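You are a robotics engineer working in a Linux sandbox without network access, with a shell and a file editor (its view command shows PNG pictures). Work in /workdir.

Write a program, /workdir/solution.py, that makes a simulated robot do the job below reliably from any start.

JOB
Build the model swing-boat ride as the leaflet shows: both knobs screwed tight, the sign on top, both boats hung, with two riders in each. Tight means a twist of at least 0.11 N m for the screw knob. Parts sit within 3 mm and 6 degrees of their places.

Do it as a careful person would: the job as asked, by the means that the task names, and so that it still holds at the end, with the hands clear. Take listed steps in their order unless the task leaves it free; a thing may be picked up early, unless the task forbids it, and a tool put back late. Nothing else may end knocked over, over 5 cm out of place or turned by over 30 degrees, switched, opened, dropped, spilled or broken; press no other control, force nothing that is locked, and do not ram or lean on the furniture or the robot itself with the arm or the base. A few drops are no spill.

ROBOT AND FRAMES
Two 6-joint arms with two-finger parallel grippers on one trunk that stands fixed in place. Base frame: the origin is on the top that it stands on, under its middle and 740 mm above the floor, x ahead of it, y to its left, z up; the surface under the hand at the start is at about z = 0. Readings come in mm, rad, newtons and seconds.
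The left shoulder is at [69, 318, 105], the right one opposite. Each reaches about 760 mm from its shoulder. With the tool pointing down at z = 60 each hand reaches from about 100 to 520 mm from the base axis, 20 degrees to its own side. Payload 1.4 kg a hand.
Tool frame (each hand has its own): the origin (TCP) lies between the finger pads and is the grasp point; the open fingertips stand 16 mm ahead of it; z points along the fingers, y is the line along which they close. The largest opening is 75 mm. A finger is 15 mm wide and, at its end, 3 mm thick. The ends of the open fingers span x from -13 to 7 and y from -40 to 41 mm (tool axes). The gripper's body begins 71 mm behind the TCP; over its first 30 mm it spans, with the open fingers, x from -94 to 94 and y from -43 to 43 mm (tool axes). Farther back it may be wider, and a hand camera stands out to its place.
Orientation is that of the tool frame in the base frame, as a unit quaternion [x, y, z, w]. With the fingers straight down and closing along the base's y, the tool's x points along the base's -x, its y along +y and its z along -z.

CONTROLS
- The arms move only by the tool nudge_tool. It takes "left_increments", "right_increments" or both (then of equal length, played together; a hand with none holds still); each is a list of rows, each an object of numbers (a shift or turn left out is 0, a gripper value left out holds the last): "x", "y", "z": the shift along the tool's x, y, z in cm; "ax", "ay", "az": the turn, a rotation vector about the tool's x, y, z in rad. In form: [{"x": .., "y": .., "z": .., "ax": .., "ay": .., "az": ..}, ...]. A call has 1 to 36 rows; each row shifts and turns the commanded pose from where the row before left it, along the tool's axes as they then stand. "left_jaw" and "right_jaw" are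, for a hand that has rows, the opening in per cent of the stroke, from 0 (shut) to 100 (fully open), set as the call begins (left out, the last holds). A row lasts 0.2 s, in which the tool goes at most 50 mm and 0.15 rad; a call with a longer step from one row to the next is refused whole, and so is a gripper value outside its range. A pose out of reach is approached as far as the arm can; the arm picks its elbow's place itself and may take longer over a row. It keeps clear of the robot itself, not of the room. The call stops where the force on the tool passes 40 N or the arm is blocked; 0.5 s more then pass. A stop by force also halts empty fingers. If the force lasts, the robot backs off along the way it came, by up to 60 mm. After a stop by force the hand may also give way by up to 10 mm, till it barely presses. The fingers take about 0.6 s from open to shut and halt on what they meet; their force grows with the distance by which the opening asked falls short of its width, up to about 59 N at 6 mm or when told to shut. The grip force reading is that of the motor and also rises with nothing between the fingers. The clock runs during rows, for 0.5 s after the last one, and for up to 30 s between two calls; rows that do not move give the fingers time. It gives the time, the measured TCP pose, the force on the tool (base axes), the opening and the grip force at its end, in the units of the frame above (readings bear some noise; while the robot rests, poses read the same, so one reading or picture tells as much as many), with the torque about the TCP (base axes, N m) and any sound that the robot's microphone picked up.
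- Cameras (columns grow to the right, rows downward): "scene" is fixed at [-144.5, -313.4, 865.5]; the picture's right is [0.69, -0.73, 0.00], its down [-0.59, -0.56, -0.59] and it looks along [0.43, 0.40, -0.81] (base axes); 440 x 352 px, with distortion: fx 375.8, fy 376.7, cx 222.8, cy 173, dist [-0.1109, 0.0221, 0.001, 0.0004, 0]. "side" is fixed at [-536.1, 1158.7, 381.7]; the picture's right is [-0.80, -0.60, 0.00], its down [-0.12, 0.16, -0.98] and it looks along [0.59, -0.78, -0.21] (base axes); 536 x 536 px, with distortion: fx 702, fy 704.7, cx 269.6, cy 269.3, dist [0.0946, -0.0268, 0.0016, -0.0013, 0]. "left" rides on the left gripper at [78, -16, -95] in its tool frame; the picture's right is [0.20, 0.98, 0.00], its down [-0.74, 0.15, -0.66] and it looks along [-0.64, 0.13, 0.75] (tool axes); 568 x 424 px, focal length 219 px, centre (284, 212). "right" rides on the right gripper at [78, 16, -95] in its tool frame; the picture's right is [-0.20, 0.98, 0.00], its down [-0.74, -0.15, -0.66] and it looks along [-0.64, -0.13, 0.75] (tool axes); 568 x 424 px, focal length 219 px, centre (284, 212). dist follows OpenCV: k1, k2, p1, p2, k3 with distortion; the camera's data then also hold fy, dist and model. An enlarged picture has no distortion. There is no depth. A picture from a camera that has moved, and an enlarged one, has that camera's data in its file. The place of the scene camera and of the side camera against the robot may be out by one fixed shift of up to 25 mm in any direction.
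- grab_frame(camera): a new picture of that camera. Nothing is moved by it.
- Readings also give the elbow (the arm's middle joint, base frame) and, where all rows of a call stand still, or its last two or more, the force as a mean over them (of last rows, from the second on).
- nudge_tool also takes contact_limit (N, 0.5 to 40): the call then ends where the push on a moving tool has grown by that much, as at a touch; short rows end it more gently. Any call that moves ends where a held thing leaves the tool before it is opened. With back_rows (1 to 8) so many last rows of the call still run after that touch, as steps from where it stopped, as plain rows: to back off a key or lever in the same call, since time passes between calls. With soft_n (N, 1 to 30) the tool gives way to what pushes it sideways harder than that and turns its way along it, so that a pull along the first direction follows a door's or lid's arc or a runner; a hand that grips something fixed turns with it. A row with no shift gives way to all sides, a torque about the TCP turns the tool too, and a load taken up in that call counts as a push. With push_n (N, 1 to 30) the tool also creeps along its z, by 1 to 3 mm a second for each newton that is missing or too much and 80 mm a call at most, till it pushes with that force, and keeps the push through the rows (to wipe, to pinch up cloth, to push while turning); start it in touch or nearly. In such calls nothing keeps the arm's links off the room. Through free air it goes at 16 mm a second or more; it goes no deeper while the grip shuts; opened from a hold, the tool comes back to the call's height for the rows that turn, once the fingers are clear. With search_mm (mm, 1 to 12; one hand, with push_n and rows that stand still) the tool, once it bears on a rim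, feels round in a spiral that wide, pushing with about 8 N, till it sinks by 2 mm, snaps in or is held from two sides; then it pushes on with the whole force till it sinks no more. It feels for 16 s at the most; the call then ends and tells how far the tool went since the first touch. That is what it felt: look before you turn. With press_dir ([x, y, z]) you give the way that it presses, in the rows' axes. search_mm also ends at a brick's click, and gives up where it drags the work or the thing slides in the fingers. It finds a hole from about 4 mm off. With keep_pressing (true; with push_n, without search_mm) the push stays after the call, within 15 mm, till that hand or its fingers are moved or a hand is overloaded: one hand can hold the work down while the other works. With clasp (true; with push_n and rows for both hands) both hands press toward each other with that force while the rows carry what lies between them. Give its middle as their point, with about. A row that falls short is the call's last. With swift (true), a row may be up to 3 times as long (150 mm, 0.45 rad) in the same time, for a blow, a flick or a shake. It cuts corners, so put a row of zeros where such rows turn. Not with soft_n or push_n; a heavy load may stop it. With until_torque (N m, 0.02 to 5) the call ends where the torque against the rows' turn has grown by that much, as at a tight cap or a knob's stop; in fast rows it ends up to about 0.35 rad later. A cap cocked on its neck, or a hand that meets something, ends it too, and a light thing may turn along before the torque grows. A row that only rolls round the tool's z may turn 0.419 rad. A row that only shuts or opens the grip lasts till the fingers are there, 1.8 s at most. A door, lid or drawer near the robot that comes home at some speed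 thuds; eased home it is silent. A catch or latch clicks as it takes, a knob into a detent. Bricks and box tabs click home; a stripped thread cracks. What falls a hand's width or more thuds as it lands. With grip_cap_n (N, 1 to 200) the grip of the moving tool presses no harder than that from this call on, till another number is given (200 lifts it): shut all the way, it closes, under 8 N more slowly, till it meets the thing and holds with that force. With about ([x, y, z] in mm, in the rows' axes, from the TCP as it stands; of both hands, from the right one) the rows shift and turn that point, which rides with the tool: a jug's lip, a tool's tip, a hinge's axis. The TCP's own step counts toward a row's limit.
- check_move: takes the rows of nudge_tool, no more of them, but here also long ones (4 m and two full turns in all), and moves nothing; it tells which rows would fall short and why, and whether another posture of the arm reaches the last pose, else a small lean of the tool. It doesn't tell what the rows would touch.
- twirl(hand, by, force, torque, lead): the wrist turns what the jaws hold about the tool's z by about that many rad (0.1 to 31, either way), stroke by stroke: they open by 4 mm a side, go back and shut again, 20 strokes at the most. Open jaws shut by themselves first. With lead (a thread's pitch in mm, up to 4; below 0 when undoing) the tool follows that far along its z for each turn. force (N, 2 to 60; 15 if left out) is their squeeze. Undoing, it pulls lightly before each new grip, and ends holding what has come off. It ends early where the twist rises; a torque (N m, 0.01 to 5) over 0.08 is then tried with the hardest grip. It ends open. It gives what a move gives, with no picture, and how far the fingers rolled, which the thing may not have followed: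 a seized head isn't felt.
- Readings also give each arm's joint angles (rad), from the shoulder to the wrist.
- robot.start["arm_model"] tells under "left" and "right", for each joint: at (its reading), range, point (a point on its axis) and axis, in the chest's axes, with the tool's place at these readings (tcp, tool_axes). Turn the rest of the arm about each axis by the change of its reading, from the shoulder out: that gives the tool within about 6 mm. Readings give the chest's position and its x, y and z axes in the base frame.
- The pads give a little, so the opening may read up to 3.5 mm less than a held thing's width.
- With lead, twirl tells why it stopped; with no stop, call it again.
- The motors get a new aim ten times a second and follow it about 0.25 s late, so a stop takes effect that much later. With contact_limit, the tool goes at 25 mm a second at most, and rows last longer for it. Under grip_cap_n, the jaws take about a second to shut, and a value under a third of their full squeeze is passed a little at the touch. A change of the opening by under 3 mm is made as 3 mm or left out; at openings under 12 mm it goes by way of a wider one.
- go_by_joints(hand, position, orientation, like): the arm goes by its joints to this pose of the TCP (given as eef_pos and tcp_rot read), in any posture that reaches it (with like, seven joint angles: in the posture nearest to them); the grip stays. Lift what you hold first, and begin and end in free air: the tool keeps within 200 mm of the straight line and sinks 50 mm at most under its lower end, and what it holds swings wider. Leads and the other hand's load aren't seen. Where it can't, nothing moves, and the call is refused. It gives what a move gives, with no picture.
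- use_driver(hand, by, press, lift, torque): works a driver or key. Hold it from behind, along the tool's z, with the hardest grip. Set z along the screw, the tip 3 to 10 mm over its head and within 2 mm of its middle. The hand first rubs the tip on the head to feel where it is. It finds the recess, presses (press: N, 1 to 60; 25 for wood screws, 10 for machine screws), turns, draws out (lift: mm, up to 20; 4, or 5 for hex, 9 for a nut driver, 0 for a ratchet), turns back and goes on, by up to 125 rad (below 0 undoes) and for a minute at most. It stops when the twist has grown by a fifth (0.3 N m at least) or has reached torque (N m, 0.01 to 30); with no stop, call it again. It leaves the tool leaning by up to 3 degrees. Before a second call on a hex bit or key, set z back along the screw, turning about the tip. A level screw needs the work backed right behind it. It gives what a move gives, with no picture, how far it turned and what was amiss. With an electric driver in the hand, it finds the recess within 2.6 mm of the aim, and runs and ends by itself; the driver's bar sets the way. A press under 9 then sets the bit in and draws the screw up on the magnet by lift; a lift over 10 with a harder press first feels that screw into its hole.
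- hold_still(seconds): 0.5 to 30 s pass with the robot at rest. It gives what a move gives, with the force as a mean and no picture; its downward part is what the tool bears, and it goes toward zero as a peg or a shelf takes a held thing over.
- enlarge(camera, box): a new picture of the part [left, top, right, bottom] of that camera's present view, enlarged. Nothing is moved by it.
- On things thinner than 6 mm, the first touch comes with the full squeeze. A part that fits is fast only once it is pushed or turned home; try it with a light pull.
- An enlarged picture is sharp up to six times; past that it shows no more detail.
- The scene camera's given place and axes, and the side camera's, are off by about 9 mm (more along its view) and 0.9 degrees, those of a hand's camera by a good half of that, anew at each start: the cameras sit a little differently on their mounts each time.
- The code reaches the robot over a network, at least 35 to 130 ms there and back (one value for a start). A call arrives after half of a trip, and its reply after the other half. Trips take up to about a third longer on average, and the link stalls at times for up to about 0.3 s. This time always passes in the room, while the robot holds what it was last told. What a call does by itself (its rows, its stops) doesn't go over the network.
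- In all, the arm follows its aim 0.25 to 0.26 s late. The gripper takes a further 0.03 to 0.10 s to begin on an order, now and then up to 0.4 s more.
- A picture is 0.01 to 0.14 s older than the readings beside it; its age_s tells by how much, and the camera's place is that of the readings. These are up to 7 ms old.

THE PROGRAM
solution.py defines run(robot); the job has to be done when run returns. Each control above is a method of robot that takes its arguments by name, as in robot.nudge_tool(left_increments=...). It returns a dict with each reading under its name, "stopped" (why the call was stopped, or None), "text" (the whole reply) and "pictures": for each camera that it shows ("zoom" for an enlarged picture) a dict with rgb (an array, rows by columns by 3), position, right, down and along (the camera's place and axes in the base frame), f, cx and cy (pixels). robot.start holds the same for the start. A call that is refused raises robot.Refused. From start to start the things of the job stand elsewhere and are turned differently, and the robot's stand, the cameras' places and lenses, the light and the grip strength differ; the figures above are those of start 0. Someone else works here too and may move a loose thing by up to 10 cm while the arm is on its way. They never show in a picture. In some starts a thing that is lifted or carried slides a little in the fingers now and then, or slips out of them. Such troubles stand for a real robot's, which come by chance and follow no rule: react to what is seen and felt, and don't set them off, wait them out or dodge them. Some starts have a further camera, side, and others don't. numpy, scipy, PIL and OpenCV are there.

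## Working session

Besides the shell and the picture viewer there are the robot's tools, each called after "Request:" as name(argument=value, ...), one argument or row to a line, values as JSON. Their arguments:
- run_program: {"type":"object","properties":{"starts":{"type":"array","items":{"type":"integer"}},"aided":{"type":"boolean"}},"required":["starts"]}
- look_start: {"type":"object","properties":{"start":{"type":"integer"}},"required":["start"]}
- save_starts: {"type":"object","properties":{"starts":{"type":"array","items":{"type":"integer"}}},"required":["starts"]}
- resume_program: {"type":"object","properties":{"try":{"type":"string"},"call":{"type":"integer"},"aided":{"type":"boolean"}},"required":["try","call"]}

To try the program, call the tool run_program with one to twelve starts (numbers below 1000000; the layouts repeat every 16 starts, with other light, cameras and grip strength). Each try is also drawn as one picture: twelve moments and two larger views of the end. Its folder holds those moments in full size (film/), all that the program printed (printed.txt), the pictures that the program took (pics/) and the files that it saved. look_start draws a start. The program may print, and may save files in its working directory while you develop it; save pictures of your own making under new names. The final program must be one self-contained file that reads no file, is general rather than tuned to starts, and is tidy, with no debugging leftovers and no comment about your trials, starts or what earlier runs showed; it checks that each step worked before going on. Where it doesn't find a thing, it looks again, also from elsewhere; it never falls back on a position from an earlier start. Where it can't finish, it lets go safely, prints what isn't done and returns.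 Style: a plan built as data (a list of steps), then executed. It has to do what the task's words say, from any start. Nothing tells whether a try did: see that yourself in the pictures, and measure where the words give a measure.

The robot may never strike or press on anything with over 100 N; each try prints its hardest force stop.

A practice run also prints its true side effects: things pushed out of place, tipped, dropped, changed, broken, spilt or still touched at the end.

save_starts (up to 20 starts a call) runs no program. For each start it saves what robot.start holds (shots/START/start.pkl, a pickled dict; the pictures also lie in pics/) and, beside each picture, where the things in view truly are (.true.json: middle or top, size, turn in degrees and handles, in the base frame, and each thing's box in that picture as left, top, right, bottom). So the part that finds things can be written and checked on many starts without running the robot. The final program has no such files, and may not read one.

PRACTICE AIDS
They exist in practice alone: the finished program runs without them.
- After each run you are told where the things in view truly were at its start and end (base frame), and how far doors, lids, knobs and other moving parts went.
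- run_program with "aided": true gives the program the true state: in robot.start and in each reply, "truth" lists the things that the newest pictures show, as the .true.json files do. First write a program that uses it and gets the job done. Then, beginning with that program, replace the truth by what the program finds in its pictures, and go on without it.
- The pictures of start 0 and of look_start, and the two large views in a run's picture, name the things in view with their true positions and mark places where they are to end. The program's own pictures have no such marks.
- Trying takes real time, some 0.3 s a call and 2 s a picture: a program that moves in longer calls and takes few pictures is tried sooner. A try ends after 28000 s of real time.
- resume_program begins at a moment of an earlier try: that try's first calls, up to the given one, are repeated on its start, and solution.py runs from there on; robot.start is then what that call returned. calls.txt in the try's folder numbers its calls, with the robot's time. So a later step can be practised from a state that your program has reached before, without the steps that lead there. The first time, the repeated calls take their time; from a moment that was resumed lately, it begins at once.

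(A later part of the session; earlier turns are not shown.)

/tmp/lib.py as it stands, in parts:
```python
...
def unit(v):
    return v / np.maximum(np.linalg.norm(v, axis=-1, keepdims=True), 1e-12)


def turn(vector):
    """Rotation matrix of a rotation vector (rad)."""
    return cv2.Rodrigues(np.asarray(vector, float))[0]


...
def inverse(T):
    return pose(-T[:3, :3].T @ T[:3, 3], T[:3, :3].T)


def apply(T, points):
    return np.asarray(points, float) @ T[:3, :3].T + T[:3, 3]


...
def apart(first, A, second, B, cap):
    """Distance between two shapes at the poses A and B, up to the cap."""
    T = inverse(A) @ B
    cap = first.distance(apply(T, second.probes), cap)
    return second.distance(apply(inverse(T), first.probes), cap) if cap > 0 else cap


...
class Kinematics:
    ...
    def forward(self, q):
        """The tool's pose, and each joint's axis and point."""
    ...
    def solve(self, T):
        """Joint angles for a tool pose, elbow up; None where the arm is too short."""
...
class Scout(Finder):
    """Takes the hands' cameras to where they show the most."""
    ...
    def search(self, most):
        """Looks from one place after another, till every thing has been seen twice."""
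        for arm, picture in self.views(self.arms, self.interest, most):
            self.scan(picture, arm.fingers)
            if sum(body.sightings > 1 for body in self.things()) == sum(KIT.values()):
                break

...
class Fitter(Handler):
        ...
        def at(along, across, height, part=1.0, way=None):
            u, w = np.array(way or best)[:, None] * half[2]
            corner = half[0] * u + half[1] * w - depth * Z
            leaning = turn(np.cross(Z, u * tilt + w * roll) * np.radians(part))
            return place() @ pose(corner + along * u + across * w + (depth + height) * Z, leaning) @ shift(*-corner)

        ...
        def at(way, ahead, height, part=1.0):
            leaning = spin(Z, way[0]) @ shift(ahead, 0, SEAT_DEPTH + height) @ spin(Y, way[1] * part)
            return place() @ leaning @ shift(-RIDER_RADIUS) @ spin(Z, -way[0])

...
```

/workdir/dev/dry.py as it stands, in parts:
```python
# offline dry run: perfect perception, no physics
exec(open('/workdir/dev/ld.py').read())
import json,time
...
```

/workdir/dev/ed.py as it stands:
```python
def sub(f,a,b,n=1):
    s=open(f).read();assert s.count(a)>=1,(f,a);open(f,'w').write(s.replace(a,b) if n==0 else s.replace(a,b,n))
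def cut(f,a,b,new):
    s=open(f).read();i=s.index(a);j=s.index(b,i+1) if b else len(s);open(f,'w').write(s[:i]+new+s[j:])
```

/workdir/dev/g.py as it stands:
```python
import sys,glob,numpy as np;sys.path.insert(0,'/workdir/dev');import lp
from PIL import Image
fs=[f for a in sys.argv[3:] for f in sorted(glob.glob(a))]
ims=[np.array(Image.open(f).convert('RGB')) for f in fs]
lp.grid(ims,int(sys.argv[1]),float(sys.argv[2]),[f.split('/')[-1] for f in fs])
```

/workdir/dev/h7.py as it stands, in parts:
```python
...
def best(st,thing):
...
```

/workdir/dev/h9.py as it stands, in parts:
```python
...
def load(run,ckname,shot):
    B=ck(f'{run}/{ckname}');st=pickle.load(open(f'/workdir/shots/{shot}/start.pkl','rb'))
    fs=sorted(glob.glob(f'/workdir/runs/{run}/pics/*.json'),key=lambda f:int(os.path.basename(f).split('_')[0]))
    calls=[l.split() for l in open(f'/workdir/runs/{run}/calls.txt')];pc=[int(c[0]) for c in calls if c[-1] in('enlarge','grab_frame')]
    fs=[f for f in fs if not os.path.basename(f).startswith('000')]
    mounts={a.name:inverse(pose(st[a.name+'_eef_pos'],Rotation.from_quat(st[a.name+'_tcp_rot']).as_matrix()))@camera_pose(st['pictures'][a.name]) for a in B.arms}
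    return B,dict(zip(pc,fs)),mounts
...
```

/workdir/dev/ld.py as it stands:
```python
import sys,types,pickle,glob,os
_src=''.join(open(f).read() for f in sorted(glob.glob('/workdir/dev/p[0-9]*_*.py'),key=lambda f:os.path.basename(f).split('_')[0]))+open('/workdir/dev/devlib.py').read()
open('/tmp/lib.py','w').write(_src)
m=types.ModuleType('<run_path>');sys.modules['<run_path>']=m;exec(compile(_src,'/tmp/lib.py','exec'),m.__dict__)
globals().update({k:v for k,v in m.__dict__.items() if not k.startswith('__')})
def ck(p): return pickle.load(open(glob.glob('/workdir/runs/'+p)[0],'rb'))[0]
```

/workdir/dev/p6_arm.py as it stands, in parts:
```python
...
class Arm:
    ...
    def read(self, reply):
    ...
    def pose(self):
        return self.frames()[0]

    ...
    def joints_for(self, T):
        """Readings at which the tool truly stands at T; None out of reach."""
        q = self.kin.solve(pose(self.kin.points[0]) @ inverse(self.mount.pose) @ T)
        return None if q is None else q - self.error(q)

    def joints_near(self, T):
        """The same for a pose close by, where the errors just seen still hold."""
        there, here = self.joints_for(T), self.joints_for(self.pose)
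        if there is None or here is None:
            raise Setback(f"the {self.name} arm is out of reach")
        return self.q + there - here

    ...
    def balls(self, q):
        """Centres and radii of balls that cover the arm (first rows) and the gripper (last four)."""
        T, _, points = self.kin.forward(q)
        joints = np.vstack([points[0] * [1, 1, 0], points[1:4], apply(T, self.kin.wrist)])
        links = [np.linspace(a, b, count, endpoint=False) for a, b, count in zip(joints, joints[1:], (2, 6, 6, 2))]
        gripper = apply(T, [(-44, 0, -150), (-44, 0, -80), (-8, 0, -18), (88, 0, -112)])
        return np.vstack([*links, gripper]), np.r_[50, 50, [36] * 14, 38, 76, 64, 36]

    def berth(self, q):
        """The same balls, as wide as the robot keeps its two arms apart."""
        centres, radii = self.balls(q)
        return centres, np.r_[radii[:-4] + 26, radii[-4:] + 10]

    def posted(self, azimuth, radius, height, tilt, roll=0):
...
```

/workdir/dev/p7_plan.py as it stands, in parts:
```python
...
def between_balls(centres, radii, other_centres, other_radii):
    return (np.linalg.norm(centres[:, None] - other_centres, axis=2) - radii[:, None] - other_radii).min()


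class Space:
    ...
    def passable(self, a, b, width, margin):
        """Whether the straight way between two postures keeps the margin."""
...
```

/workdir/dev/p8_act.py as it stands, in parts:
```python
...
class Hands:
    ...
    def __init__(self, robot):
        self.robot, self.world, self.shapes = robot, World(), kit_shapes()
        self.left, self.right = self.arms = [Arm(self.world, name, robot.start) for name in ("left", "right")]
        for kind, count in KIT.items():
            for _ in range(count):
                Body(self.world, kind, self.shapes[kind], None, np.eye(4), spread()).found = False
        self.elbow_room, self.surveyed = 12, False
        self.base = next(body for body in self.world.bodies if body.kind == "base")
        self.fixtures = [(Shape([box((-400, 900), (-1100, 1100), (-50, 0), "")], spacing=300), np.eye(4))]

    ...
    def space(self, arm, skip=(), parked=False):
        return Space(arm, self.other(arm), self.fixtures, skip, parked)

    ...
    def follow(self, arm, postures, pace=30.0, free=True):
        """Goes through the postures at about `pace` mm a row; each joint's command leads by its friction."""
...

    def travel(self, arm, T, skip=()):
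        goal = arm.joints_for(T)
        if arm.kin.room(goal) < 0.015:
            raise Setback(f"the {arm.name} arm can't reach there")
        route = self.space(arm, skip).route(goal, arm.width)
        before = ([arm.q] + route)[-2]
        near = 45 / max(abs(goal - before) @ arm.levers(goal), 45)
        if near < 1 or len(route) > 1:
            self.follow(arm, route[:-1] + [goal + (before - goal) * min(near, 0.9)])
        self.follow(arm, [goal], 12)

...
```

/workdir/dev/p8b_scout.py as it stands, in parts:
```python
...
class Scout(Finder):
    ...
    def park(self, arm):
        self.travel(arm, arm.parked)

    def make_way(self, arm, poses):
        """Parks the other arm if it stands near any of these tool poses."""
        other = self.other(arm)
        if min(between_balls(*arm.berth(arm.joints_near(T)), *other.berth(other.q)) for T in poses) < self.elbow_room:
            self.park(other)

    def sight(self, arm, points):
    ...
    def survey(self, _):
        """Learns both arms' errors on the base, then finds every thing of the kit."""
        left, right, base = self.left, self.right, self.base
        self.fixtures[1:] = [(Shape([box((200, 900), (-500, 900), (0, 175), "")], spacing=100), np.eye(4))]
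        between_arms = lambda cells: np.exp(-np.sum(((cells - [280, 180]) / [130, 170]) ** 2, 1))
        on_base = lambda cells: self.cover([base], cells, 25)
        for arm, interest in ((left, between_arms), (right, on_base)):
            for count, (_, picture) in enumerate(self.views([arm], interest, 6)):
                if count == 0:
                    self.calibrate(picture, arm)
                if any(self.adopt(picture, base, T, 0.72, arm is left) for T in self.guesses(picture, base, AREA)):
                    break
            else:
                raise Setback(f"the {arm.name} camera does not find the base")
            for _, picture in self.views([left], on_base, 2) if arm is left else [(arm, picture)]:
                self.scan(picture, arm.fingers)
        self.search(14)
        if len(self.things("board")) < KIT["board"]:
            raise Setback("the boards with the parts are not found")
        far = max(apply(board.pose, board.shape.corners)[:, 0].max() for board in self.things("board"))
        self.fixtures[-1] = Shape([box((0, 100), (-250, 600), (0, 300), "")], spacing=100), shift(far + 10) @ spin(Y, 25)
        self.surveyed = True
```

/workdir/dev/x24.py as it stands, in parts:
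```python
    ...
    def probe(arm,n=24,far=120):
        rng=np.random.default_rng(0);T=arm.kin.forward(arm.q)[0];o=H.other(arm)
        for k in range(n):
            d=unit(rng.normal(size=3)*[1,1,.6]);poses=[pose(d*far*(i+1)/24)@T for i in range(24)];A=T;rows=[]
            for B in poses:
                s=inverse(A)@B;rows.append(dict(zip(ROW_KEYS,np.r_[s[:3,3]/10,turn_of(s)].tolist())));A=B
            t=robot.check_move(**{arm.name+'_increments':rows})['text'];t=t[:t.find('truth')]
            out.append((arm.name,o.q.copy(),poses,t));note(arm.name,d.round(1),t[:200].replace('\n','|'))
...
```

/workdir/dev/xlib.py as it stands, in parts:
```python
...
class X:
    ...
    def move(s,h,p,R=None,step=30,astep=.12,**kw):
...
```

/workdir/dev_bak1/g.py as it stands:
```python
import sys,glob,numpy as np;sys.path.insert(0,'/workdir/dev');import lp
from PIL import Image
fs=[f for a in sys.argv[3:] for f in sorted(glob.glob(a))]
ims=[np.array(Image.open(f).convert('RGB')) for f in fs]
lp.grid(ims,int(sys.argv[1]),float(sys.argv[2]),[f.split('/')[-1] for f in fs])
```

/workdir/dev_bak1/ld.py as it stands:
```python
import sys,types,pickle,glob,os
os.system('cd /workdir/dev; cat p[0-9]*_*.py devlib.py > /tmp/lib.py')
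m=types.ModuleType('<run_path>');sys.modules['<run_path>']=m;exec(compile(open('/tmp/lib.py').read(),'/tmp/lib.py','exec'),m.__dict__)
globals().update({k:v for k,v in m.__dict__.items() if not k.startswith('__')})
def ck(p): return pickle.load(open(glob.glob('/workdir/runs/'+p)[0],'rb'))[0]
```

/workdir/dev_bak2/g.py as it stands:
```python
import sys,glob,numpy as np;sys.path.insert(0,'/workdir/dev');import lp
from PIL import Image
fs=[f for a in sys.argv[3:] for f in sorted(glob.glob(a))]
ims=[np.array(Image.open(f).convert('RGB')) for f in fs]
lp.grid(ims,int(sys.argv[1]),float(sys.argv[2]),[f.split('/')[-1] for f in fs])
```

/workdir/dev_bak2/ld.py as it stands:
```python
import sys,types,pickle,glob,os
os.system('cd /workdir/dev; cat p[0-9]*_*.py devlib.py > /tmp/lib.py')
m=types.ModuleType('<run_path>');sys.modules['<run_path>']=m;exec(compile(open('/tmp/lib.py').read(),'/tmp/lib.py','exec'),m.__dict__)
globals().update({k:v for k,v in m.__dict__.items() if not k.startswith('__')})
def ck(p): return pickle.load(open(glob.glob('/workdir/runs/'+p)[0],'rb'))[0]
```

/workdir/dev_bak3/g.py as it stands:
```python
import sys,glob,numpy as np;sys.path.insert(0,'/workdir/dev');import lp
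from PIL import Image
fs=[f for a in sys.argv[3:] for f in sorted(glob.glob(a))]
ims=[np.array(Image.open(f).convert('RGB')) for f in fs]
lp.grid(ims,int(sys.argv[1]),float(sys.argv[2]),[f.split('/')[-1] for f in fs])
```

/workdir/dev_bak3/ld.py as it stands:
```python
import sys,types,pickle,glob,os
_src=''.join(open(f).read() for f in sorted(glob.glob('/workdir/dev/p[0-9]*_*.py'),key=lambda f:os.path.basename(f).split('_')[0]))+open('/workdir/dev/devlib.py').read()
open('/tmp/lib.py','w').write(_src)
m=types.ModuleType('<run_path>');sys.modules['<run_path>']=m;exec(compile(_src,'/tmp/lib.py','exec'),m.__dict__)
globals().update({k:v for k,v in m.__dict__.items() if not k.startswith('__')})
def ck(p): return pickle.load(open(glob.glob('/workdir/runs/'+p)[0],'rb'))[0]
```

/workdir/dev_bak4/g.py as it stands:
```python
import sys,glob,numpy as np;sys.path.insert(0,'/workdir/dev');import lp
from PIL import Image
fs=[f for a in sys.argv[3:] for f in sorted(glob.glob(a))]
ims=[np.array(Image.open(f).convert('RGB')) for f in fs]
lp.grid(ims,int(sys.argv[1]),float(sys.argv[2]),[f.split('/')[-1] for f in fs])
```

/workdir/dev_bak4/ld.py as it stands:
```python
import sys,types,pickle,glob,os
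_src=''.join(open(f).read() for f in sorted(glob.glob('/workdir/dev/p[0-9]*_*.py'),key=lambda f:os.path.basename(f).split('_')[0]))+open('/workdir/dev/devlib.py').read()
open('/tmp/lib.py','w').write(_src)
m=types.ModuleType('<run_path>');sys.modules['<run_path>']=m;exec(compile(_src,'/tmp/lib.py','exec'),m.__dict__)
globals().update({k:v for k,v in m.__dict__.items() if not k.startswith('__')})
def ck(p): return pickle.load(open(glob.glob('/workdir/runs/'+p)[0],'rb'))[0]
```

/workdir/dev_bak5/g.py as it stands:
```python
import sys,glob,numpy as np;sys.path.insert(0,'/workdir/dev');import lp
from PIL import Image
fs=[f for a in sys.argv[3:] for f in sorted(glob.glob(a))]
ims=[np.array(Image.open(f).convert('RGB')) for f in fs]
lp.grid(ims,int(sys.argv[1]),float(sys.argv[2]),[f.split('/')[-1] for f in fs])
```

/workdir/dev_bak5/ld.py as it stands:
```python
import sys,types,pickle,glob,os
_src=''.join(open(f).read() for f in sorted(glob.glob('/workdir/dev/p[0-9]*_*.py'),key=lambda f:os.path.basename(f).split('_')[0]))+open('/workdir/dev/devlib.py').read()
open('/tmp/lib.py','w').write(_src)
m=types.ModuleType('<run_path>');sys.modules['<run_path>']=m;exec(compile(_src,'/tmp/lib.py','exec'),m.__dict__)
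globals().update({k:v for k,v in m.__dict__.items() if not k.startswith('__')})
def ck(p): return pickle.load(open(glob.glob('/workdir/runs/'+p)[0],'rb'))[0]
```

```bash
cd /workdir/dev; cat > h17.py <<'E'
exec(open('/workdir/dev/ld.py').read())
import re
P=pickle.load(open('/workdir/runs/054_start4/probe.pkl','rb'));print(len(P))
for q,p,t in P[:3]: print(t[:420].replace('\n','|'),'\n')
c=collections.Counter(re.sub(r'[0-9.]+','#',t[:70]) for q,p,t in P);print(c.most_common(6))
E
python3 h17.py
```

```text
560
left hand would fall short: row 25, 26, 27, 28, 29, 30, 31 (row 25: the arm would meet the other arm; short by 4.0 mm and 0.0 rad; no clear posture reaches the last pose from here) 

left hand would fall short: row 28, 29, 30, 31 (row 28: the arm would meet the other arm; short by 4.0 mm and 0.0 rad; no clear posture reaches the last pose from here; it does with the tool turned by [-0.14, 0.175, -0.14] rad about the base axes) 

left hand would fall short: row 24, 25, 26, 27, 28, 29, 30, 31 (row 24: the arm would meet the other arm; short by 6.0 mm and 0.0 rad; no clear posture reaches the last pose from here; it does with the tool turned by [-0.401, 0.262, -0.192] rad about the base axes) 

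[('left hand would fall short: row #, #, #, #, #, #, #, #, #, #, #, #,', 162), ('every row is in reach', 107), ('left hand would fall short: row #, #, #, #, #, #, #, #, #, #', 85), ('left hand would fall short: row #, #, #, #, #, #, #, #, # (ro', 28), ('left hand would fall short: row #, #, #, #, # (row #: the arm wo', 23), ('left hand would fall short: row #, #, #, # (row #: the arm would ', 22)]
```

```bash
cd /workdir/dev; cat > h17.py <<'E'
exec(open('/workdir/dev/ld.py').read())
import re
from scipy.optimize import least_squares
P=pickle.load(open('/workdir/runs/054_start4/probe.pkl','rb'))
class Rb: pass
r=Rb();r.start=pickle.load(open('/workdir/shots/4/start.pkl','rb'));H=Scout(r);L,R=H.arms
D=[];free=[]
for q,p,t in P:
    k=re.search(r'\(row (\d+): the arm would meet the other arm; short by ([0-9.]+) mm',t)
    if k and int(k[1])>2:
        i=int(k[1])-1;g=unit(p[1][:3,3]-p[2][:3,3]);D.append((L.kin.solve(pose(g*float(k[2]))@p[i]),q))
    elif k: D.append(None)
    elif t.startswith('every'): free+=[(L.kin.solve(T),q) for T in p[1::3]]
print(sum(d is None for d in D));D=[d for d in D if d and d[0] is not None];free=[f for f in free if f[0] is not None]
d=np.array([between_balls(*L.berth(a),*R.berth(b)) for a,b in D]);print(len(D),np.percentile(d,[0,5,25,50,75,95,100]))
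def chain(A,q):
    T,_,pts=A.kin.forward(q);return np.vstack([pts[0]*[1,1,0],pts[1:4],apply(T,A.kin.wrist),apply(T,[-44,0,-80]),T[:3,3]])
def segd(a,b):
    A=np.linspace(a[:-1],a[1:],25).transpose(1,0,2);B=np.linspace(b[:-1],b[1:],25).transpose(1,0,2)
    return np.linalg.norm(A[:,None,:,None]-B[None,:,None,:],axis=-1).min((2,3))
S=np.array([segd(chain(L,a),chain(R,b)) for a,b in D]);print(S.min(0).round());print(np.percentile(S,3,axis=0).round())
SF=np.array([segd(chain(L,a),chain(R,b)) for a,b in free]);print(SF.min(0).round())
pickle.dump((D,free),open('/tmp/guard.pkl','wb'))
print(L.kin.wrist,L.kin.links,[apply(inverse(L.kin.tool),p).round() for p in L.kin.points[3:]])
E
OMP_NUM_THREADS=1 python3 h17.py
```

```text
1
234 [-77.78 -63.7  -43.92 -33.12 -21.95  -0.45  20.81]
[[564. 564. 474. 404. 327. 290.]
 [437. 386. 254. 195. 145. 132.]
 [226. 146. 161. 147.  97.  75.]
 [155. 119. 141. 141.  97.  76.]
 [113.  91. 111. 128.  96.  62.]
 [ 64.  61. 101. 131.  96.  63.]]
[[565. 565. 474. 404. 327. 290.]
 [456. 402. 266. 207. 154. 147.]
 [252. 175. 178. 161. 107.  92.]
 [189. 142. 162. 160. 106.  87.]
 [128. 110. 144. 177. 115.  81.]
 [ 85.  80. 140. 214. 135.  82.]]
[[564. 564. 473. 403. 326. 290.]
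 [444. 414. 261. 207. 167. 167.]
 [295. 245. 189. 135.  99.  76.]
 [265. 195. 183. 157. 101.  75.]
 [195. 195. 182. 134. 100.  74.]
 [133. 132. 181. 134.  87.  51.]]
[ -44.02   -0.03 -166.29] [ 92.87+247.2j  252.18  +4.7j    1.67 -73.97j] [array([ -43.,    0., -240.]), array([ -63.,   35., -166.]), array([ -44.,    0., -131.])]
```

```bash
cd /workdir/dev; cat > h18.py <<'E'
exec(open('/workdir/dev/ld.py').read())
from scipy.optimize import least_squares
class Rb: pass
r=Rb();r.start=pickle.load(open('/workdir/shots/4/start.pkl','rb'));H=Scout(r);L,R=H.arms
D,free=pickle.load(open('/tmp/guard.pkl','rb'))
def frames(A,q):
    k=A.kin;out=[];T=np.eye(4)
    for j in range(6):
        T=T@pose(k.points[j])@pose(rotation=turn(k.axes[j]*(q[j]-k.at[j])))@pose(-k.points[j]);out.append(T)
    return out
def chain(A,q):
    T,_,pts=A.kin.forward(q);return np.vstack([pts,T[:3,3]])
def segd(a,b):
    A=np.linspace(a[:-1],a[1:],25).transpose(1,0,2);B=np.linspace(b[:-1],b[1:],25).transpose(1,0,2)
    return np.linalg.norm(A[:,None,:,None]-B[None,:,None,:],axis=-1).min((2,3))
S=np.array([segd(chain(L,a),chain(R,b)) for a,b in D]);print(np.percentile(S.min((1,2)),[0,5,25,50,75,95,100]));print(S.min(0).round())
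# general balls on tool + link capsules
FL=np.array([L.kin.forward(a)[0] for a,b in D+free[::3]]);FR=np.array([R.kin.forward(b)[0] for a,b in D+free[::3]])
def links(A,q):
    T,_,p=A.kin.forward(q);j=np.vstack([p[0]*[1,1,0],p[1:4],apply(T,A.kin.wrist)]);return np.vstack([np.linspace(a,b,c,endpoint=False) for a,b,c in zip(j,j[1:],(2,6,6,2))])
KL=np.array([links(L,a) for a,b in D+free[::3]]);KR=np.array([links(R,b) for a,b in D+free[::3]]);n=len(D)
def dist(x):
    rl=np.repeat(x[:4],(2,6,6,2));b=x[4:].reshape(-1,4)
    a=np.concatenate([KL,b[:,:3]@FL[:,:3,:3].transpose(0,2,1)+FL[:,None,:3,3]],1);c=np.concatenate([KR,b[:,:3]@FR[:,:3,:3].transpose(0,2,1)+FR[:,None,:3,3]],1);rr=np.r_[rl,b[:,3]]
    return (np.linalg.norm(a[:,:,None]-c[:,None],axis=-1)-rr[:,None]-rr).min((1,2))
def res(x): d=dist(x);return np.r_[d[:n],np.minimum(d[n:],0)]
rng=np.random.default_rng(1);best=None
for t in range(8):
    x0=np.r_[60,60,60,60,(np.array([[-44,0,-160,55],[-44,0,-80,55],[-10,0,-10,40],[88,0,-112,30],[-44,0,-40,40]])+rng.normal(size=(5,4))*[15,15,15,5]).ravel()]
    f=least_squares(res,x0,loss='soft_l1',f_scale=4,max_nfev=30)
    if best is None or f.cost<best.cost: best=f
print(best.cost,best.x[:4],'\n',best.x[4:].reshape(-1,4).round());print(np.percentile(dist(best.x)[:n],[0,5,25,50,75,95,100]))
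E
OMP_NUM_THREADS=2 python3 h18.py
```

```text
[ 55.27  70.92  88.68 100.3  115.11 136.18 177.16]
[[564. 564. 474. 397. 372. 290.]
 [437. 386. 254. 171. 169. 132.]
 [226. 146. 161. 128. 125.  75.]
 [149.  92. 115.  92.  92.  55.]
 [144.  92. 115.  92.  92.  55.]
 [ 64.  61. 107. 126. 118.  68.]]
6091.386020893662 [96.1  60.85 80.07 80.8 ] 
 [[ -34.   33. -138.   79.]
 [ -88.  -49.  -79.   -1.]
 [  -3.   19.   18.   -5.]
 [ 134.   51.  -15.  -38.]
 [ -28.  -31.  -23.    6.]]
[-45.69 -12.83  -5.37  -0.03   6.37  22.68  46.66]
```

```bash
cd /workdir/runs/052_start4; cut -c1-60 notes.txt | sed 's/hand would fall short: //' | sed -n '1,54p' | paste - - - | column -t -s$'\t' | cut -c1-200; cd ../../dev; cat > h19.py <<'E'
exec(open('/workdir/dev/h18.py').read().split("def chain")[0])
rows=[]
for a,b in D:
    (c,r),(c2,r2)=L.berth(a),R.berth(b);M=np.linalg.norm(c[:,None]-c2,axis=2)-r[:,None]-r2;rows.append((M.min().round(),*map(int,np.unravel_index(M.argmin(),M.shape))))
by=collections.defaultdict(list);nm=lambda i:'B' if i<2 else 'U' if i<8 else 'F' if i<14 else 'W' if i<16 else ('mot','palm','tip','cam')[i-16]
for d,i,j in rows: by['-'.join(sorted((nm(i),nm(j))))].append(int(d))
for k,v in sorted(by.items()): print(k,len(v),sorted(v)[::-1][:12],min(v))
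E
python3 h19.py
```

```text
B-cam 2 [-31, -40] -40
B-tip 14 [-23, -29, -31, -33, -33, -35, -36, -40, -44, -44, -46, -52] -60
F-palm 18 [-2, -4, -7, -7, -18, -20, -21, -22, -23, -23, -24, -24] -40
F-tip 18 [-1, -2, -2, -2, -5, -19, -20, -25, -31, -31, -33, -34] -54
U-cam 2 [-40, -46] -46
U-palm 24 [-6, -7, -7, -9, -9, -12, -13, -22, -22, -22, -25, -25] -57
U-tip 30 [-14, -30, -33, -33, -36, -36, -38, -38, -38, -38, -39, -39] -63
W-cam 4 [9, 8, -1, -16] -16
W-palm 34 [21, 12, 8, 6, -2, -2, -3, -8, -16, -18, -20, -23] -49
W-tip 35 [16, 3, 1, -2, -5, -17, -19, -20, -23, -23, -24, -24] -54
cam-tip 1 [-14] -14
palm-palm 3 [-67, -71, -76] -76
palm-tip 49 [19, 11, 6, -3, -8, -8, -11, -18, -18, -19, -20, -24] -78bash: column: command not found
```

```bash
cd /workdir/runs/052_start4; sed 's/[a-z]* hand would fall short: //;s/every row is in reach/ok/;s/,.*//' notes.txt | cut -c1-36 | sed -n '1,54p' | paste - - - - - | cut -c1-200; cd ../../dev; cat > h20.py <<'E'
exec(open('/workdir/dev/h18.py').read().split("def chain")[0])
A=D+free[::4];n=len(D)
FL=np.array([frames(L,a) for a,b in A]);FR=np.array([frames(R,b) for a,b in A])
def own(arm):
    k=arm.kin;out=np.cross(k.axes[1],Z);p=k.points
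    Fs=[np.eye(4)]*6
    def fr(o,x):
        x=unit(x);y=k.axes[1];return pose(o,np.c_[x,y,np.cross(x,y)])
    w=apply(k.tool,k.wrist)
    return [fr(p[0]*[1,1,0],out),fr(p[1],p[2]-p[1]),fr(p[2],p[3]-p[2]),fr(p[3],w-p[3]),pose(w,np.c_[k.axes[4],np.cross(k.axes[5],k.axes[4]),k.axes[5]]),k.tool]
GL=FL@np.array(own(L));GR=FR@np.array(own(R))
def centres(G,link,c): return np.einsum('nkij,kj->nki',G[:,link,:3,:3],c)+G[:,link,:3,3]
def dist(x,link):
    b=x.reshape(-1,4);a,c=centres(GL,link,b[:,:3]),centres(GR,link,b[:,:3])
    return (np.linalg.norm(a[:,:,None]-c[:,None],axis=-1)-b[:,3,None]-b[:,3]).min((1,2))
rng=np.random.default_rng(int(sys.argv[1]));best=None
link=np.array([0,1,1,1,2,2,2,3,4,5,5,5])
x00=np.array([[0,0,60,60],[40,0,0,60],[130,0,0,60],[230,0,0,60],[40,0,0,60],[130,0,0,60],[220,0,0,60],[40,0,0,60],[0,0,10,60],[-44,0,-100,55],[-30,0,-50,45],[-5,0,0,25]],float)
def res(x): d=dist(x,link);return np.r_[d[:n],np.minimum(d[n:],0),0.03*(x-x00.ravel())]
for t in range(10):
    x0=(x00 if best is None or t%3==0 else best.x.reshape(-1,4))+rng.normal(size=x00.shape)*[12,12,12,5]
    f=least_squares(res,x0.ravel(),loss='soft_l1',f_scale=3,max_nfev=40)
    if best is None or f.cost<best.cost: best=f
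print(round(best.cost),'\n',np.c_[link,best.x.reshape(-1,4).round()]);print(np.percentile(dist(best.x,link)[:n],[0,5,25,50,75,95,100]))
E
(OMP_NUM_THREADS=1 python3 h20.py 0 >/tmp/d1 & OMP_NUM_THREADS=1 python3 h20.py 1 > /tmp/d2; wait); paste /tmp/d1 /tmp/d2
```

```text
at [ 0.  -0.1 -0.1 -0.   0.2  0.1]	at [ -0.1   0.2   0.  -25.   -0.   -	at [0.2 0.1 0.  0.2 0.  0.2]	left [ 0.3 -0.3  0.9] row 17	left [ 0.2 -0.9  0.4] row 2
left [ 0.8  0.6 -0.3] row 23 (row 23	left [-0.9 -0.4  0. ] every row is i	left [-0.9 -0.1 -0.3] every row is i	left [-0.8 -0.6 -0.2] row 7	left [ 0.4  0.9 -0.1] row 21
left [ 0.9 -0.4  0.1] every row is i	left [ 0.9  0.1 -0.4] every row is i	left [-0.9 -0.4  0.1] every row is i	left [-1.  -0.2 -0.1] every row is i	left [0.9 0.3 0.3] every row is in r
left [-0.8 -0.2  0.6] row 23 (row 23	left [ 0.7 -0.6  0.4] every row is i	left [0.9 0.5 0.1] row 24 (row 24: j	left [-0.2  0.8  0.6] row 21	left [0.8 0.6 0.1] row 23 (row 23: j
left [-1.  -0.   0.3] every row is i	left [-0.9  0.3  0.2] every row is i	left [ 0.5 -0.8 -0.3] row 2	left [-0.3 -0.7  0.6] row 2	left [-0.8  0.5 -0.3] every row is i
left [0.8 0.6 0.2] row 22	left [-1.   0.   0.2] every row is i	right [ 0.3 -0.3  0.9] every row is 	right [ 0.2 -0.9  0.4] every row is 	right [ 0.8  0.6 -0.3] row 9
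right [-0.9 -0.4  0. ] every row is 	right [-0.9 -0.1 -0.3] every row is 	right [-0.8 -0.6 -0.2] every row is 	right [ 0.4  0.9 -0.1] row 2	right [ 0.9 -0.4  0.1] every row is 
right [ 0.9  0.1 -0.4] every row is 	right [-0.9 -0.4  0.1] every row is 	right [-1.  -0.2 -0.1] every row is 	right [0.9 0.3 0.3] every row is in 	right [-0.8 -0.2  0.6] every row is 
right [ 0.7 -0.6  0.4] every row is 	right [0.9 0.5 0.1] every row is in 	right [-0.2  0.8  0.6] row 2	right [0.8 0.6 0.1] row 9	right [-1.  -0.   0.3] every row is 
right [-0.9  0.3  0.2] every row is 	right [ 0.5 -0.8 -0.3] every row is 	right [-0.3 -0.7  0.6] every row is 	right [-0.8  0.5 -0.3] every row is 	right [0.8 0.6 0.2] row 4
right [-1.   0.   0.2] every row is 	at [-0.3  0.1 -0.1  0.3 -0.3 -0.7]	at [ 0.6 -0.4  0.4 -0.2  0.2  0.4]	[[  0.19   0.98  -0.01  41.06]	Traceback (most recent call last):
  File "/workdir/dev/h20.py", line 22, in <module>
    f=least_squares(res,x0.ravel(),loss='soft_l1',f_scale=3,max_nfev=40)
    return func(*args, **kwargs)
    vector_fun = VectorFunction(
        fun_wrapped,
    ...<6 lines>...
        workers=workers
    )
    self._update_fun()
    ~~~~~~~~~~~~~~~~^^
    self.f = self.fun_wrapped(xp_copy(self.x))
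             ~~~~~~~~~~~~~~~~^^^^^^^^^^^^^^^^^
    return np.atleast_1d(self.fun(x))
                         ~~~~~~~~^^^
    return self.f(x, *self.args, **self.kwargs)
           ~~~~~~^^^^^^^^^^^^^^^^^^^^^^^^^^^^^^
  File "/workdir/dev/h20.py", line 19, in res
    def res(x): d=dist(x,link);return np.r_[d[:n],np.minimum(d[n:],0),0.03*(x-x00.ravel())]
                  ~~~~^^^^^^^^
  File "/workdir/dev/h20.py", line 14, in dist
    b=x.reshape(-1,4);a,c=centres(GL,link,b[:,:3]),centres(GR,link,b[:,:3])
                          ~~~~~~~^^^^^^^^^^^^^^^^^
  File "/workdir/dev/h20.py", line 12, in centres
    def centres(G,link,c): return np.einsum('nkij,kj->nki',G[:,link,:3,:3],c)+G[:,link,:3,3]
                                  ~~~~~~~~~~~~~~~~~~~~~~~~~~~~~~~~~~~~~~~~~~~^~~~~~~~~~~~~~~
ValueError: operands could not be broadcast together with shapes (502,12,3) (12,502,3) 
Traceback (most recent call last):
  File "/workdir/dev/h20.py", line 22, in <module>
    f=least_squares(res,x0.ravel(),loss='soft_l1',f_scale=3,max_nfev=40)
  File "/workdir/dev/h20.py", line 19, in res
    def res(x): d=dist(x,link);return np.r_[d[:n],np.minimum(d[n:],0),0.03*(x-x00.ravel())]
                  ~~~~^^^^^^^^
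  File "/workdir/dev/h20.py", line 14, in dist
    b=x.reshape(-1,4);a,c=centres(GL,link,b[:,:3]),centres(GR,link,b[:,:3])
                          ~~~~~~~^^^^^^^^^^^^^^^^^
  File "/workdir/dev/h20.py", line 12, in centres
    def centres(G,link,c): return np.einsum('nkij,kj->nki',G[:,link,:3,:3],c)+G[:,link,:3,3]
                                  ~~~~~~~~~~~~~~~~~~~~~~~~~~~~~~~~~~~~~~~~~~~^~~~~~~~~~~~~~~
ValueError: operands could not be broadcast together with shapes (502,12,3) (12,502,3) 
```

```bash
cd /workdir/dev; sed -i "s/def centres(G,link,c): .*/def centres(G,link,c): g=G[:,link];return (g[...,:3,:3]@c[...,None])[...,0]+g[...,:3,3]/" h20.py; (OMP_NUM_THREADS=1 python3 h20.py 0 >/tmp/d1 2>&1 & OMP_NUM_THREADS=1 python3 h20.py 1 > /tmp/d2 2>&1; wait); paste /tmp/d1 /tmp/d2 | tail -15
```

```text
2344 	2663 
 [[  0.  32.  18. 112.  45.]	 [[  0.  17.  30.  83.  50.]
 [  1.  -9. 118.  25. -12.]	 [  1.  73.  80. -23.  -5.]
 [  1.  88.  11.   3.  45.]	 [  1.  99.  -1.  60.  17.]
 [  1. 196.  13.   1.  46.]	 [  1. 203.  51.  11.  23.]
 [  2.  44.  27.  64.  84.]	 [  2.  36. -17.  68.  95.]
 [  2.  31. -19.  71.  82.]	 [  2. 132.   0.  -0.  60.]
 [  2. 192.  11.   3.  69.]	 [  2. 250.  -4.  -1.  65.]
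 [  3.   5. -11.   1.  52.]	 [  3.  42.  -4.  -1.  59.]
 [  4.  56.   7.   5.  54.]	 [  4.  63.   3.   0.  54.]
 [  5. -62. -38. -72.  31.]	 [  5. -75. -50. -59.   6.]
 [  5. -77.  49. -57.  11.]	 [  5. -19.  10. -99.  69.]
 [  5.   1.   4. -29.  46.]]	 [  5.   0.   3. -25.  39.]]
[-42.8   -9.23  -2.92   0.12   3.1   10.67  53.57]	[-45.44 -11.43  -2.78  -0.11   3.26  13.    34.96]
```

```bash
cd /workdir/dev; cat > h21.py <<'E'
exec(open('/workdir/dev/h18.py').read().split("def chain")[0])
def berth(A,q,P):
    T,axes,pts=A.kin.forward(q);c,r=A.balls(q);fore=unit(pts[3]-pts[2])
    extra=[apply(T,A.kin.wrist)+60*axes[4],pts[2]+40*fore+60*np.cross(fore,axes[1])]
    return np.vstack([c,extra]),np.r_[50,50,[P[0]]*6,[P[1]]*8,P[2:]]
for P in ([62,62,48,86,74,46,58,85],[52,64,60,84,60,40,60,85],[50,64,60,82,55,36,60,85],[55,66,65,84,60,40,62,88]):
    d=np.array([between_balls(*berth(L,a,P),*berth(R,b,P)) for a,b in D]);print(P,np.percentile(d,[0,5,25,50,75,95,99,100]).round())
    k=d.argmax();(c,r),(c2,r2)=berth(L,D[k][0],P),berth(R,D[k][1],P);M=np.linalg.norm(c[:,None]-c2,axis=2)-r[:,None]-r2;print(np.unravel_index(M.argmin(),M.shape))
E
python3 h21.py
```

```text
[62, 62, 48, 86, 74, 46, 58, 85] [-81. -67. -46. -37. -28. -12.  -6.  -4.]
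(np.int64(21), np.int64(18))
[52, 64, 60, 84, 60, 40, 60, 85] [-72. -55. -38. -25. -18.  -7.   3.   5.]
(np.int64(17), np.int64(3))
[50, 64, 60, 82, 55, 36, 60, 85] [-68. -50. -34. -22. -14.  -3.   5.   9.]
(np.int64(17), np.int64(3))
[55, 66, 65, 84, 60, 40, 62, 88] [-72. -56. -40. -28. -21. -10.  -0.   2.]
(np.int64(17), np.int64(3))
```

```bash
cd /workdir/dev; cat > /tmp/e.py <<'E'
exec(open('/workdir/dev/ed.py').read())
sub('p6_arm.py','''        """The same balls, as wide as the robot keeps its two arms apart."""
        centres, radii = self.balls(q)
        return centres, np.r_[radii[:-4] + 26, radii[-4:] + 10]
''','''        """Those balls, and two for the wrist's and the elbow's motors, as wide as the robot keeps its arms apart."""
        T, axes, points = self.kin.forward(q)
        forearm = unit(points[3] - points[2])
        motors = apply(T, self.kin.wrist) + 60 * axes[4], points[2] + 40 * forearm + 60 * np.cross(forearm, axes[1])
        return np.vstack([self.balls(q)[0], *motors]), np.r_[50, 50, [55] * 6, [66] * 8, 65, 84, 60, 40, 62, 88]
''')
sub('p8_act.py','self.elbow_room, self.surveyed = 12, False','self.elbow_room, self.surveyed = 15, False')
sub('p8_act.py','''    def travel(self, arm, T, skip=()):
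        goal = arm.joints_for(T)
''','''    def between_arms(self, arm, q):
        """The room left between the two arms if this one takes a posture."""
        other = self.other(arm)
        return between_balls(*arm.berth(q), *other.berth(other.q))

    def separate(self):
        """Where the arms stand too close together, draws one of them back the way that parts them best."""
        ways = [50 * unit(np.array(way)) for way in itertools.product((-1, 0, 1), repeat=3) if any(way)]
        for passed_over in (0, 0, 1, 2, 4, 8):
            if self.between_arms(self.left, self.left.q) > 5:
                return
            moves = [(arm, arm.joints_for(pose(way) @ arm.pose)) for arm in self.arms for way in ways]
            moves = sorted((move for move in moves if move[1] is not None), key=lambda move: -self.between_arms(*move))
            free = ((arm, q) for arm, q in moves if self.space(arm, parked=True).passable(arm.q, q, arm.width, 2))
            for arm, q in itertools.islice(free, passed_over, passed_over + 1):
                with contextlib.suppress(Setback):
                    self.follow(arm, [q], 12)

    def travel(self, arm, T, skip=()):
        self.separate()
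        goal = arm.joints_for(T)
''')
sub('p8b_scout.py','''        other = self.other(arm)
        if min(between_balls(*arm.berth(arm.joints_near(T)), *other.berth(other.q)) for T in poses) < self.elbow_room:
            self.park(other)
''','''        if min(self.between_arms(arm, arm.joints_near(T)) for T in poses) < self.elbow_room:
            self.park(self.other(arm))
''')
sub('p8b_scout.py','between_arms = lambda cells','midway = lambda cells')
sub('p8b_scout.py','((left, between_arms),','((left, midway),')
E
python3 /tmp/e.py; grep -n "travel(" p*.py | grep -v "def " | cut -c1-140; cd ../runs/053_start220; awk '/STEP right boat/,/STEP left boat/' notes.txt | cut -c1-150 | head -14; sed -n '690,699p' calls.txt | tr '\n' ';'; ls d06[89]* d070*
```

```text
p8b_scout.py:22:        self.travel(arm, arm.parked)
p8b_scout.py:65:            self.travel(arm, T)
p8b_scout.py:87:            self.travel(right, T)
p9_steps.py:103:        self.travel(arm, over(hover))
p9_steps.py:194:        self.travel(arm, shift(z=25) @ T @ inverse(thing.local))
p9a_build.py:230:        hands.travel(arm, self.at(self.angle, hover))
p9b_run.py:102:        self.travel(arm, poses[-1])
STEP right boat 679 922
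  grasp 679 left boat [392. -92.  20.] 90 50 7.6
    685 bas91 boa97 fra85 boa78 boa79 
    686 boa68 
    690 bas93 boa99 fra73 bea100 boa58 boa72 kno12 
    693 boa46 
  width 7.3
    697 bas100 boa97 fra86 bea100 boa*70 boa74 kno59 true-est [-0.7 -0.8 -0.8] tilt 0
  RECOVER 698
    703 boa91 boa85 rid83 
    706 bas87 boa90 boa100 fra84 fra78 bea74 boa82 kno86 rid87 rid74 rid95 rid98 sig74 
    709 bas94 boa96 boa66 fra76 fra72 bea100 boa87 kno67 rid71 rid78 rid44 
    712 bas98 boa93 boa95 fra75 fra90 bea77 boa82 kno83 rid63 sig98 
    715 bas96 boa99 fra77 bea97 kno61 
690 1326.0 s enlarge;691 1327.2 s nudge_tool;692 1328.0 s nudge_tool;693 1328.1 s enlarge;694 1329.2 s nudge_tool;695 1331.6 s nudge_tool;696 1331.7 s grab_frame;697 1331.8 s enlarge;698 1334.6 s nudge_tool;699 1335.6 s nudge_tool;d0685_0_l.jpg
d0686_0_l.jpg
d0690_0_l.jpg
d0690_1_l.jpg
d0693_0_l.jpg
d0697_0_l.jpg
d0697_1_l.jpg
d0703_0_l.jpg
d0706_0_l.jpg
d0709_0_l.jpg
```

```bash
cd /workdir/runs/053_start220; python3 ../../dev/g.py 3 0.9 'd0690_0*' 'd0693_*' 'd0697_*' 'd0703_*' 'film/11*'; grep -l "left the tool" ../0[345]*/printed.txt; grep -h "left the tool" ../0[345]*/printed.txt | grep -v "#" | cut -c1-70
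```

```text
../046_start12/printed.txt
../051_start107/printed.txt
../053_start220/printed.txt
left boat: the right arm stopped: stopped in row 6 (right hand): the h
mount left boat: the left arm stopped: stopped in row 9 (left hand): t
mount right boat: the left arm stopped: stopped in row 5 (left hand): 
```

View /tmp/m.png

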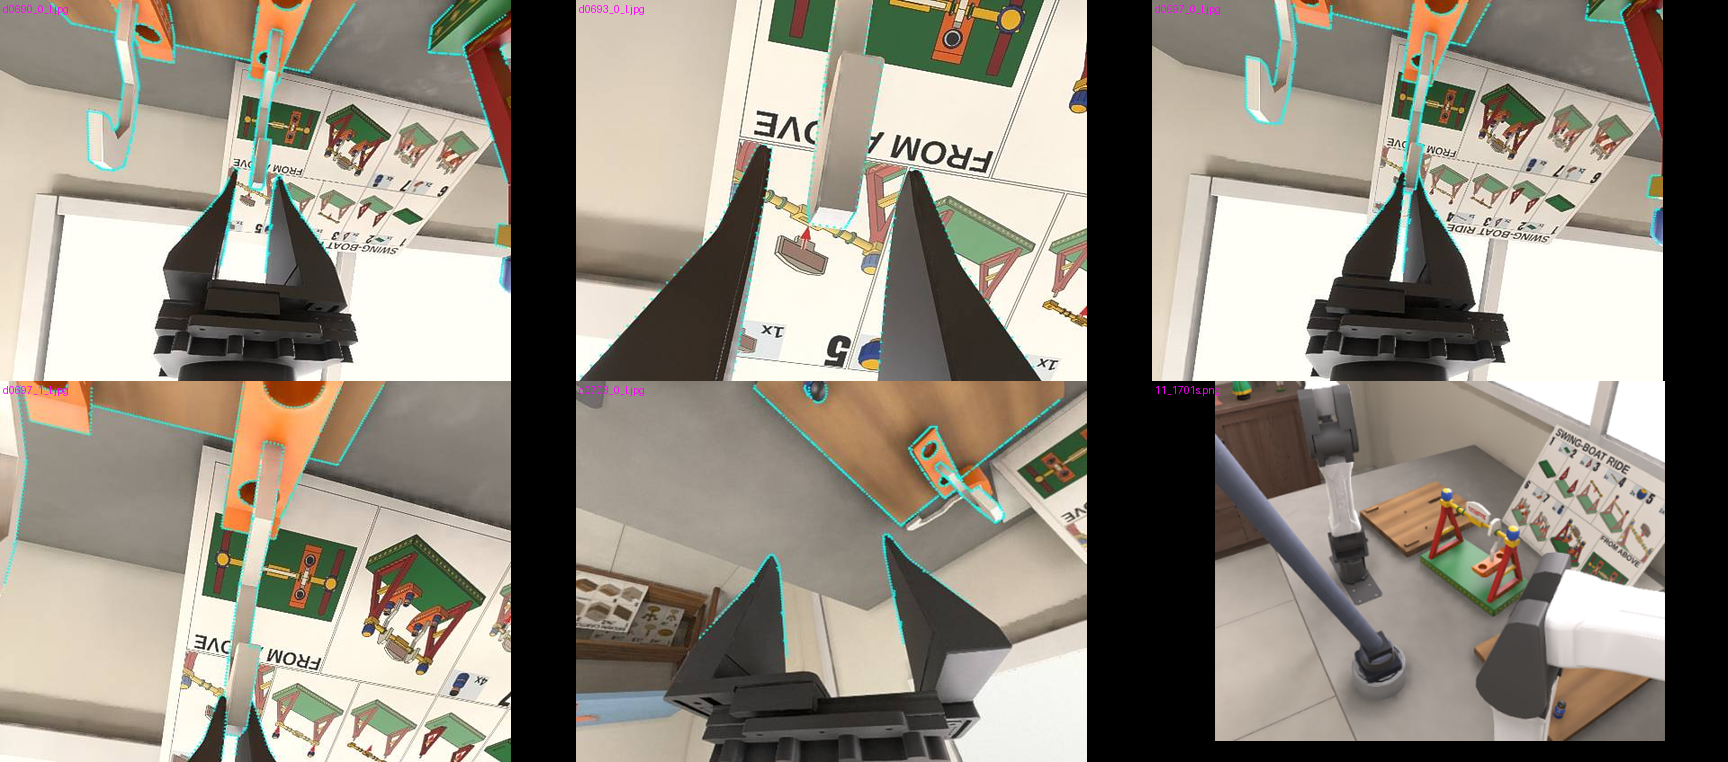

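```bash
cd /workdir/runs; python3 - <<'E'
import re,glob,numpy as np
for f in sorted(glob.glob('04[68]*/notes.txt')+glob.glob('05[13]*/notes.txt')):
    L=open(f).read().split('\n');k=None;out=[]
    for l in L:
        if l.startswith('  grasp'): k=l.split()[3];g=l.split()[-2];n=0;prev=None
        m=re.search(r'true-est \[(.*?)\] tilt (\d+)',l)
        if m and k and l.startswith('    ') and k!='base':
            v=np.array(m[1].split(),float);n+=1
            if n<=4 and (abs(v[2])>2.6 or np.linalg.norm(v[:2])>5.5 or int(m[2])>=4 and n<=3): out.append(f"{k}/t{g}#{n}@{l.split()[0]} {v.round().astype(int)} t{m[2]}")
    if out: print(f[:13],'; '.join(out[:7]))
E
grep -B6 -m1 RECOVER 051_start107/notes.txt | cut -c1-130;  grep -B6 -m1 RECOVER 046_start12/notes.txt | cut -c1-130
```

```text
046_start1/no boat/t35#2@928 [-1  0  0] t4; boat/t35#3@931 [-1  0 -1] t4; rider/t-5#2@1014 [0 1 0] t4; rider/t-5#3@1017 [0 2 0] t4
046_start12/n sign/t30#1@740 [-1  0  5] t0; sign/t30#2@745 [-1  6  1] t4; sign/t30#3@748 [-1  6  1] t4; sign/t30#4@752 [0 6 1] t12; rider/t-5#1@966 [ 0 -2  3] t0; rider/t-5#2@1160 [-1  0  1] t4; rider/t-5#3@1163 [ 0 -1 -2] t4
046_start13/n knob/t30#1@368 [ 0  4 -3] t1; sign/t50#1@682 [-3 -1  4] t1; rider/t-10#2@961 [0 1 0] t4; rider/t-10#3@964 [ 0  0 -2] t4
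046_start2/no frame/t35#2@81 [0 2 4] t2; sign/t35#2@650 [0 3 1] t4; sign/t35#3@653 [ 0  3 -1] t4; boat/t40#2@721 [ 1 -1 -1] t7; boat/t40#3@724 [1 0 0] t7; boat/t15#2@811 [ 0  1 -1] t5; boat/t15#3@814 [0 0 0] t5
048_start0/no sign/t45#1@643 [-2  1  5] t1; boat/t40#1@689 [-1  2  4] t0; rider/t0#3@924 [-1  0  3] t0
048_start15/n frame/t-30#1@104 [ 2  0 -3] t0
048_start3/no frame/t40#2@69 [-1  5  4] t2; rider/t0#3@894 [-1 -1  3] t0; rider/t-5#2@922 [0 0 0] t4; rider/t-5#3@925 [ 1 -1 -1] t4
048_start6/no rider/t-15#2@1003 [-1  1 -4] t1
048_start8/no boat/t60#2@726 [0 0 0] t4; boat/t60#3@729 [0 0 0] t4; rider/t-15#2@909 [-1  1 -3] t2
048_start9/no rider/t-5#2@947 [0 0 0] t4; rider/t-5#3@950 [ 0 -1 -2] t4
051_start101/ rider/t-5#1@898 [4 5 1] t0
051_start106/ rider/t-15#2@903 [-1  2 -3] t3
051_start107/ boat/t35#2@799 [-2  0  1] t5; boat/t35#3@802 [-2  0  0] t5; rider/t-10#2@1209 [1 0 1] t11; rider/t-10#3@1212 [ 1  0 -1] t11
051_start110/ sign/t25#1@623 [-2 -2  4] t1
051_start122/ frame/t40#4@72 [-2  0  3] t9; knob/t25#1@465 [ 1  0 -9] t1; knob/t25#2@470 [ 0 10 -1] t2; knob/t25#3@473 [-1  7 -1] t2; knob/t25#4@476 [0 7 0] t2; knob/t25#1@671 [-3 -8 -9] t0
053_start209/ boat/t40#1@766 [-1  2 -3] t0; boat/t40#2@771 [-1  2 -6] t1
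053_start210/ boat/t65#2@700 [ 0 -8 -1] t5; boat/t65#3@703 [ 0 -7 -2] t5
053_start211/ rider/t-5#2@839 [0 0 0] t4; rider/t-5#3@842 [ 0  0 -1] t4; rider/t-15#2@955 [ 0  1 -3] t3
053_start213/ sign/t25#2@608 [ 1 -1 -2] t5; sign/t25#3@610 [-1 -1 -1] t5; rider/t-5#2@786 [0 0 0] t4; rider/t-5#3@789 [ 0  0 -1] t4
053_start214/ frame/t40#2@60 [ 0 -2  4] t1; rider/t-5#2@972 [ 0 -1 -1] t4; rider/t-5#3@975 [ 0 -1 -2] t4
053_start221/ rider/t-10#2@948 [ 0 -1 -2] t4; rider/t-10#3@950 [ 0  0 -2] t4
  grasp 823 left boat [402. -33.  20.] 90 40 7.6
    829 bas80 boa99 fra64 bea89 boa83 
    830 boa96 
    834 bas81 boa99 fra71 boa76 
    837 boa75 
  width 7.1
  RECOVER 840
  grasp 811 right boat [ 383. -201.   20.] 90 20 7.6
    815 bas100 boa100 boa90 
    816 boa100 boa84 
    818 boa100 boa81 
    821 bas100 boa100 boa87 
  width 7.1
  RECOVER 824
```

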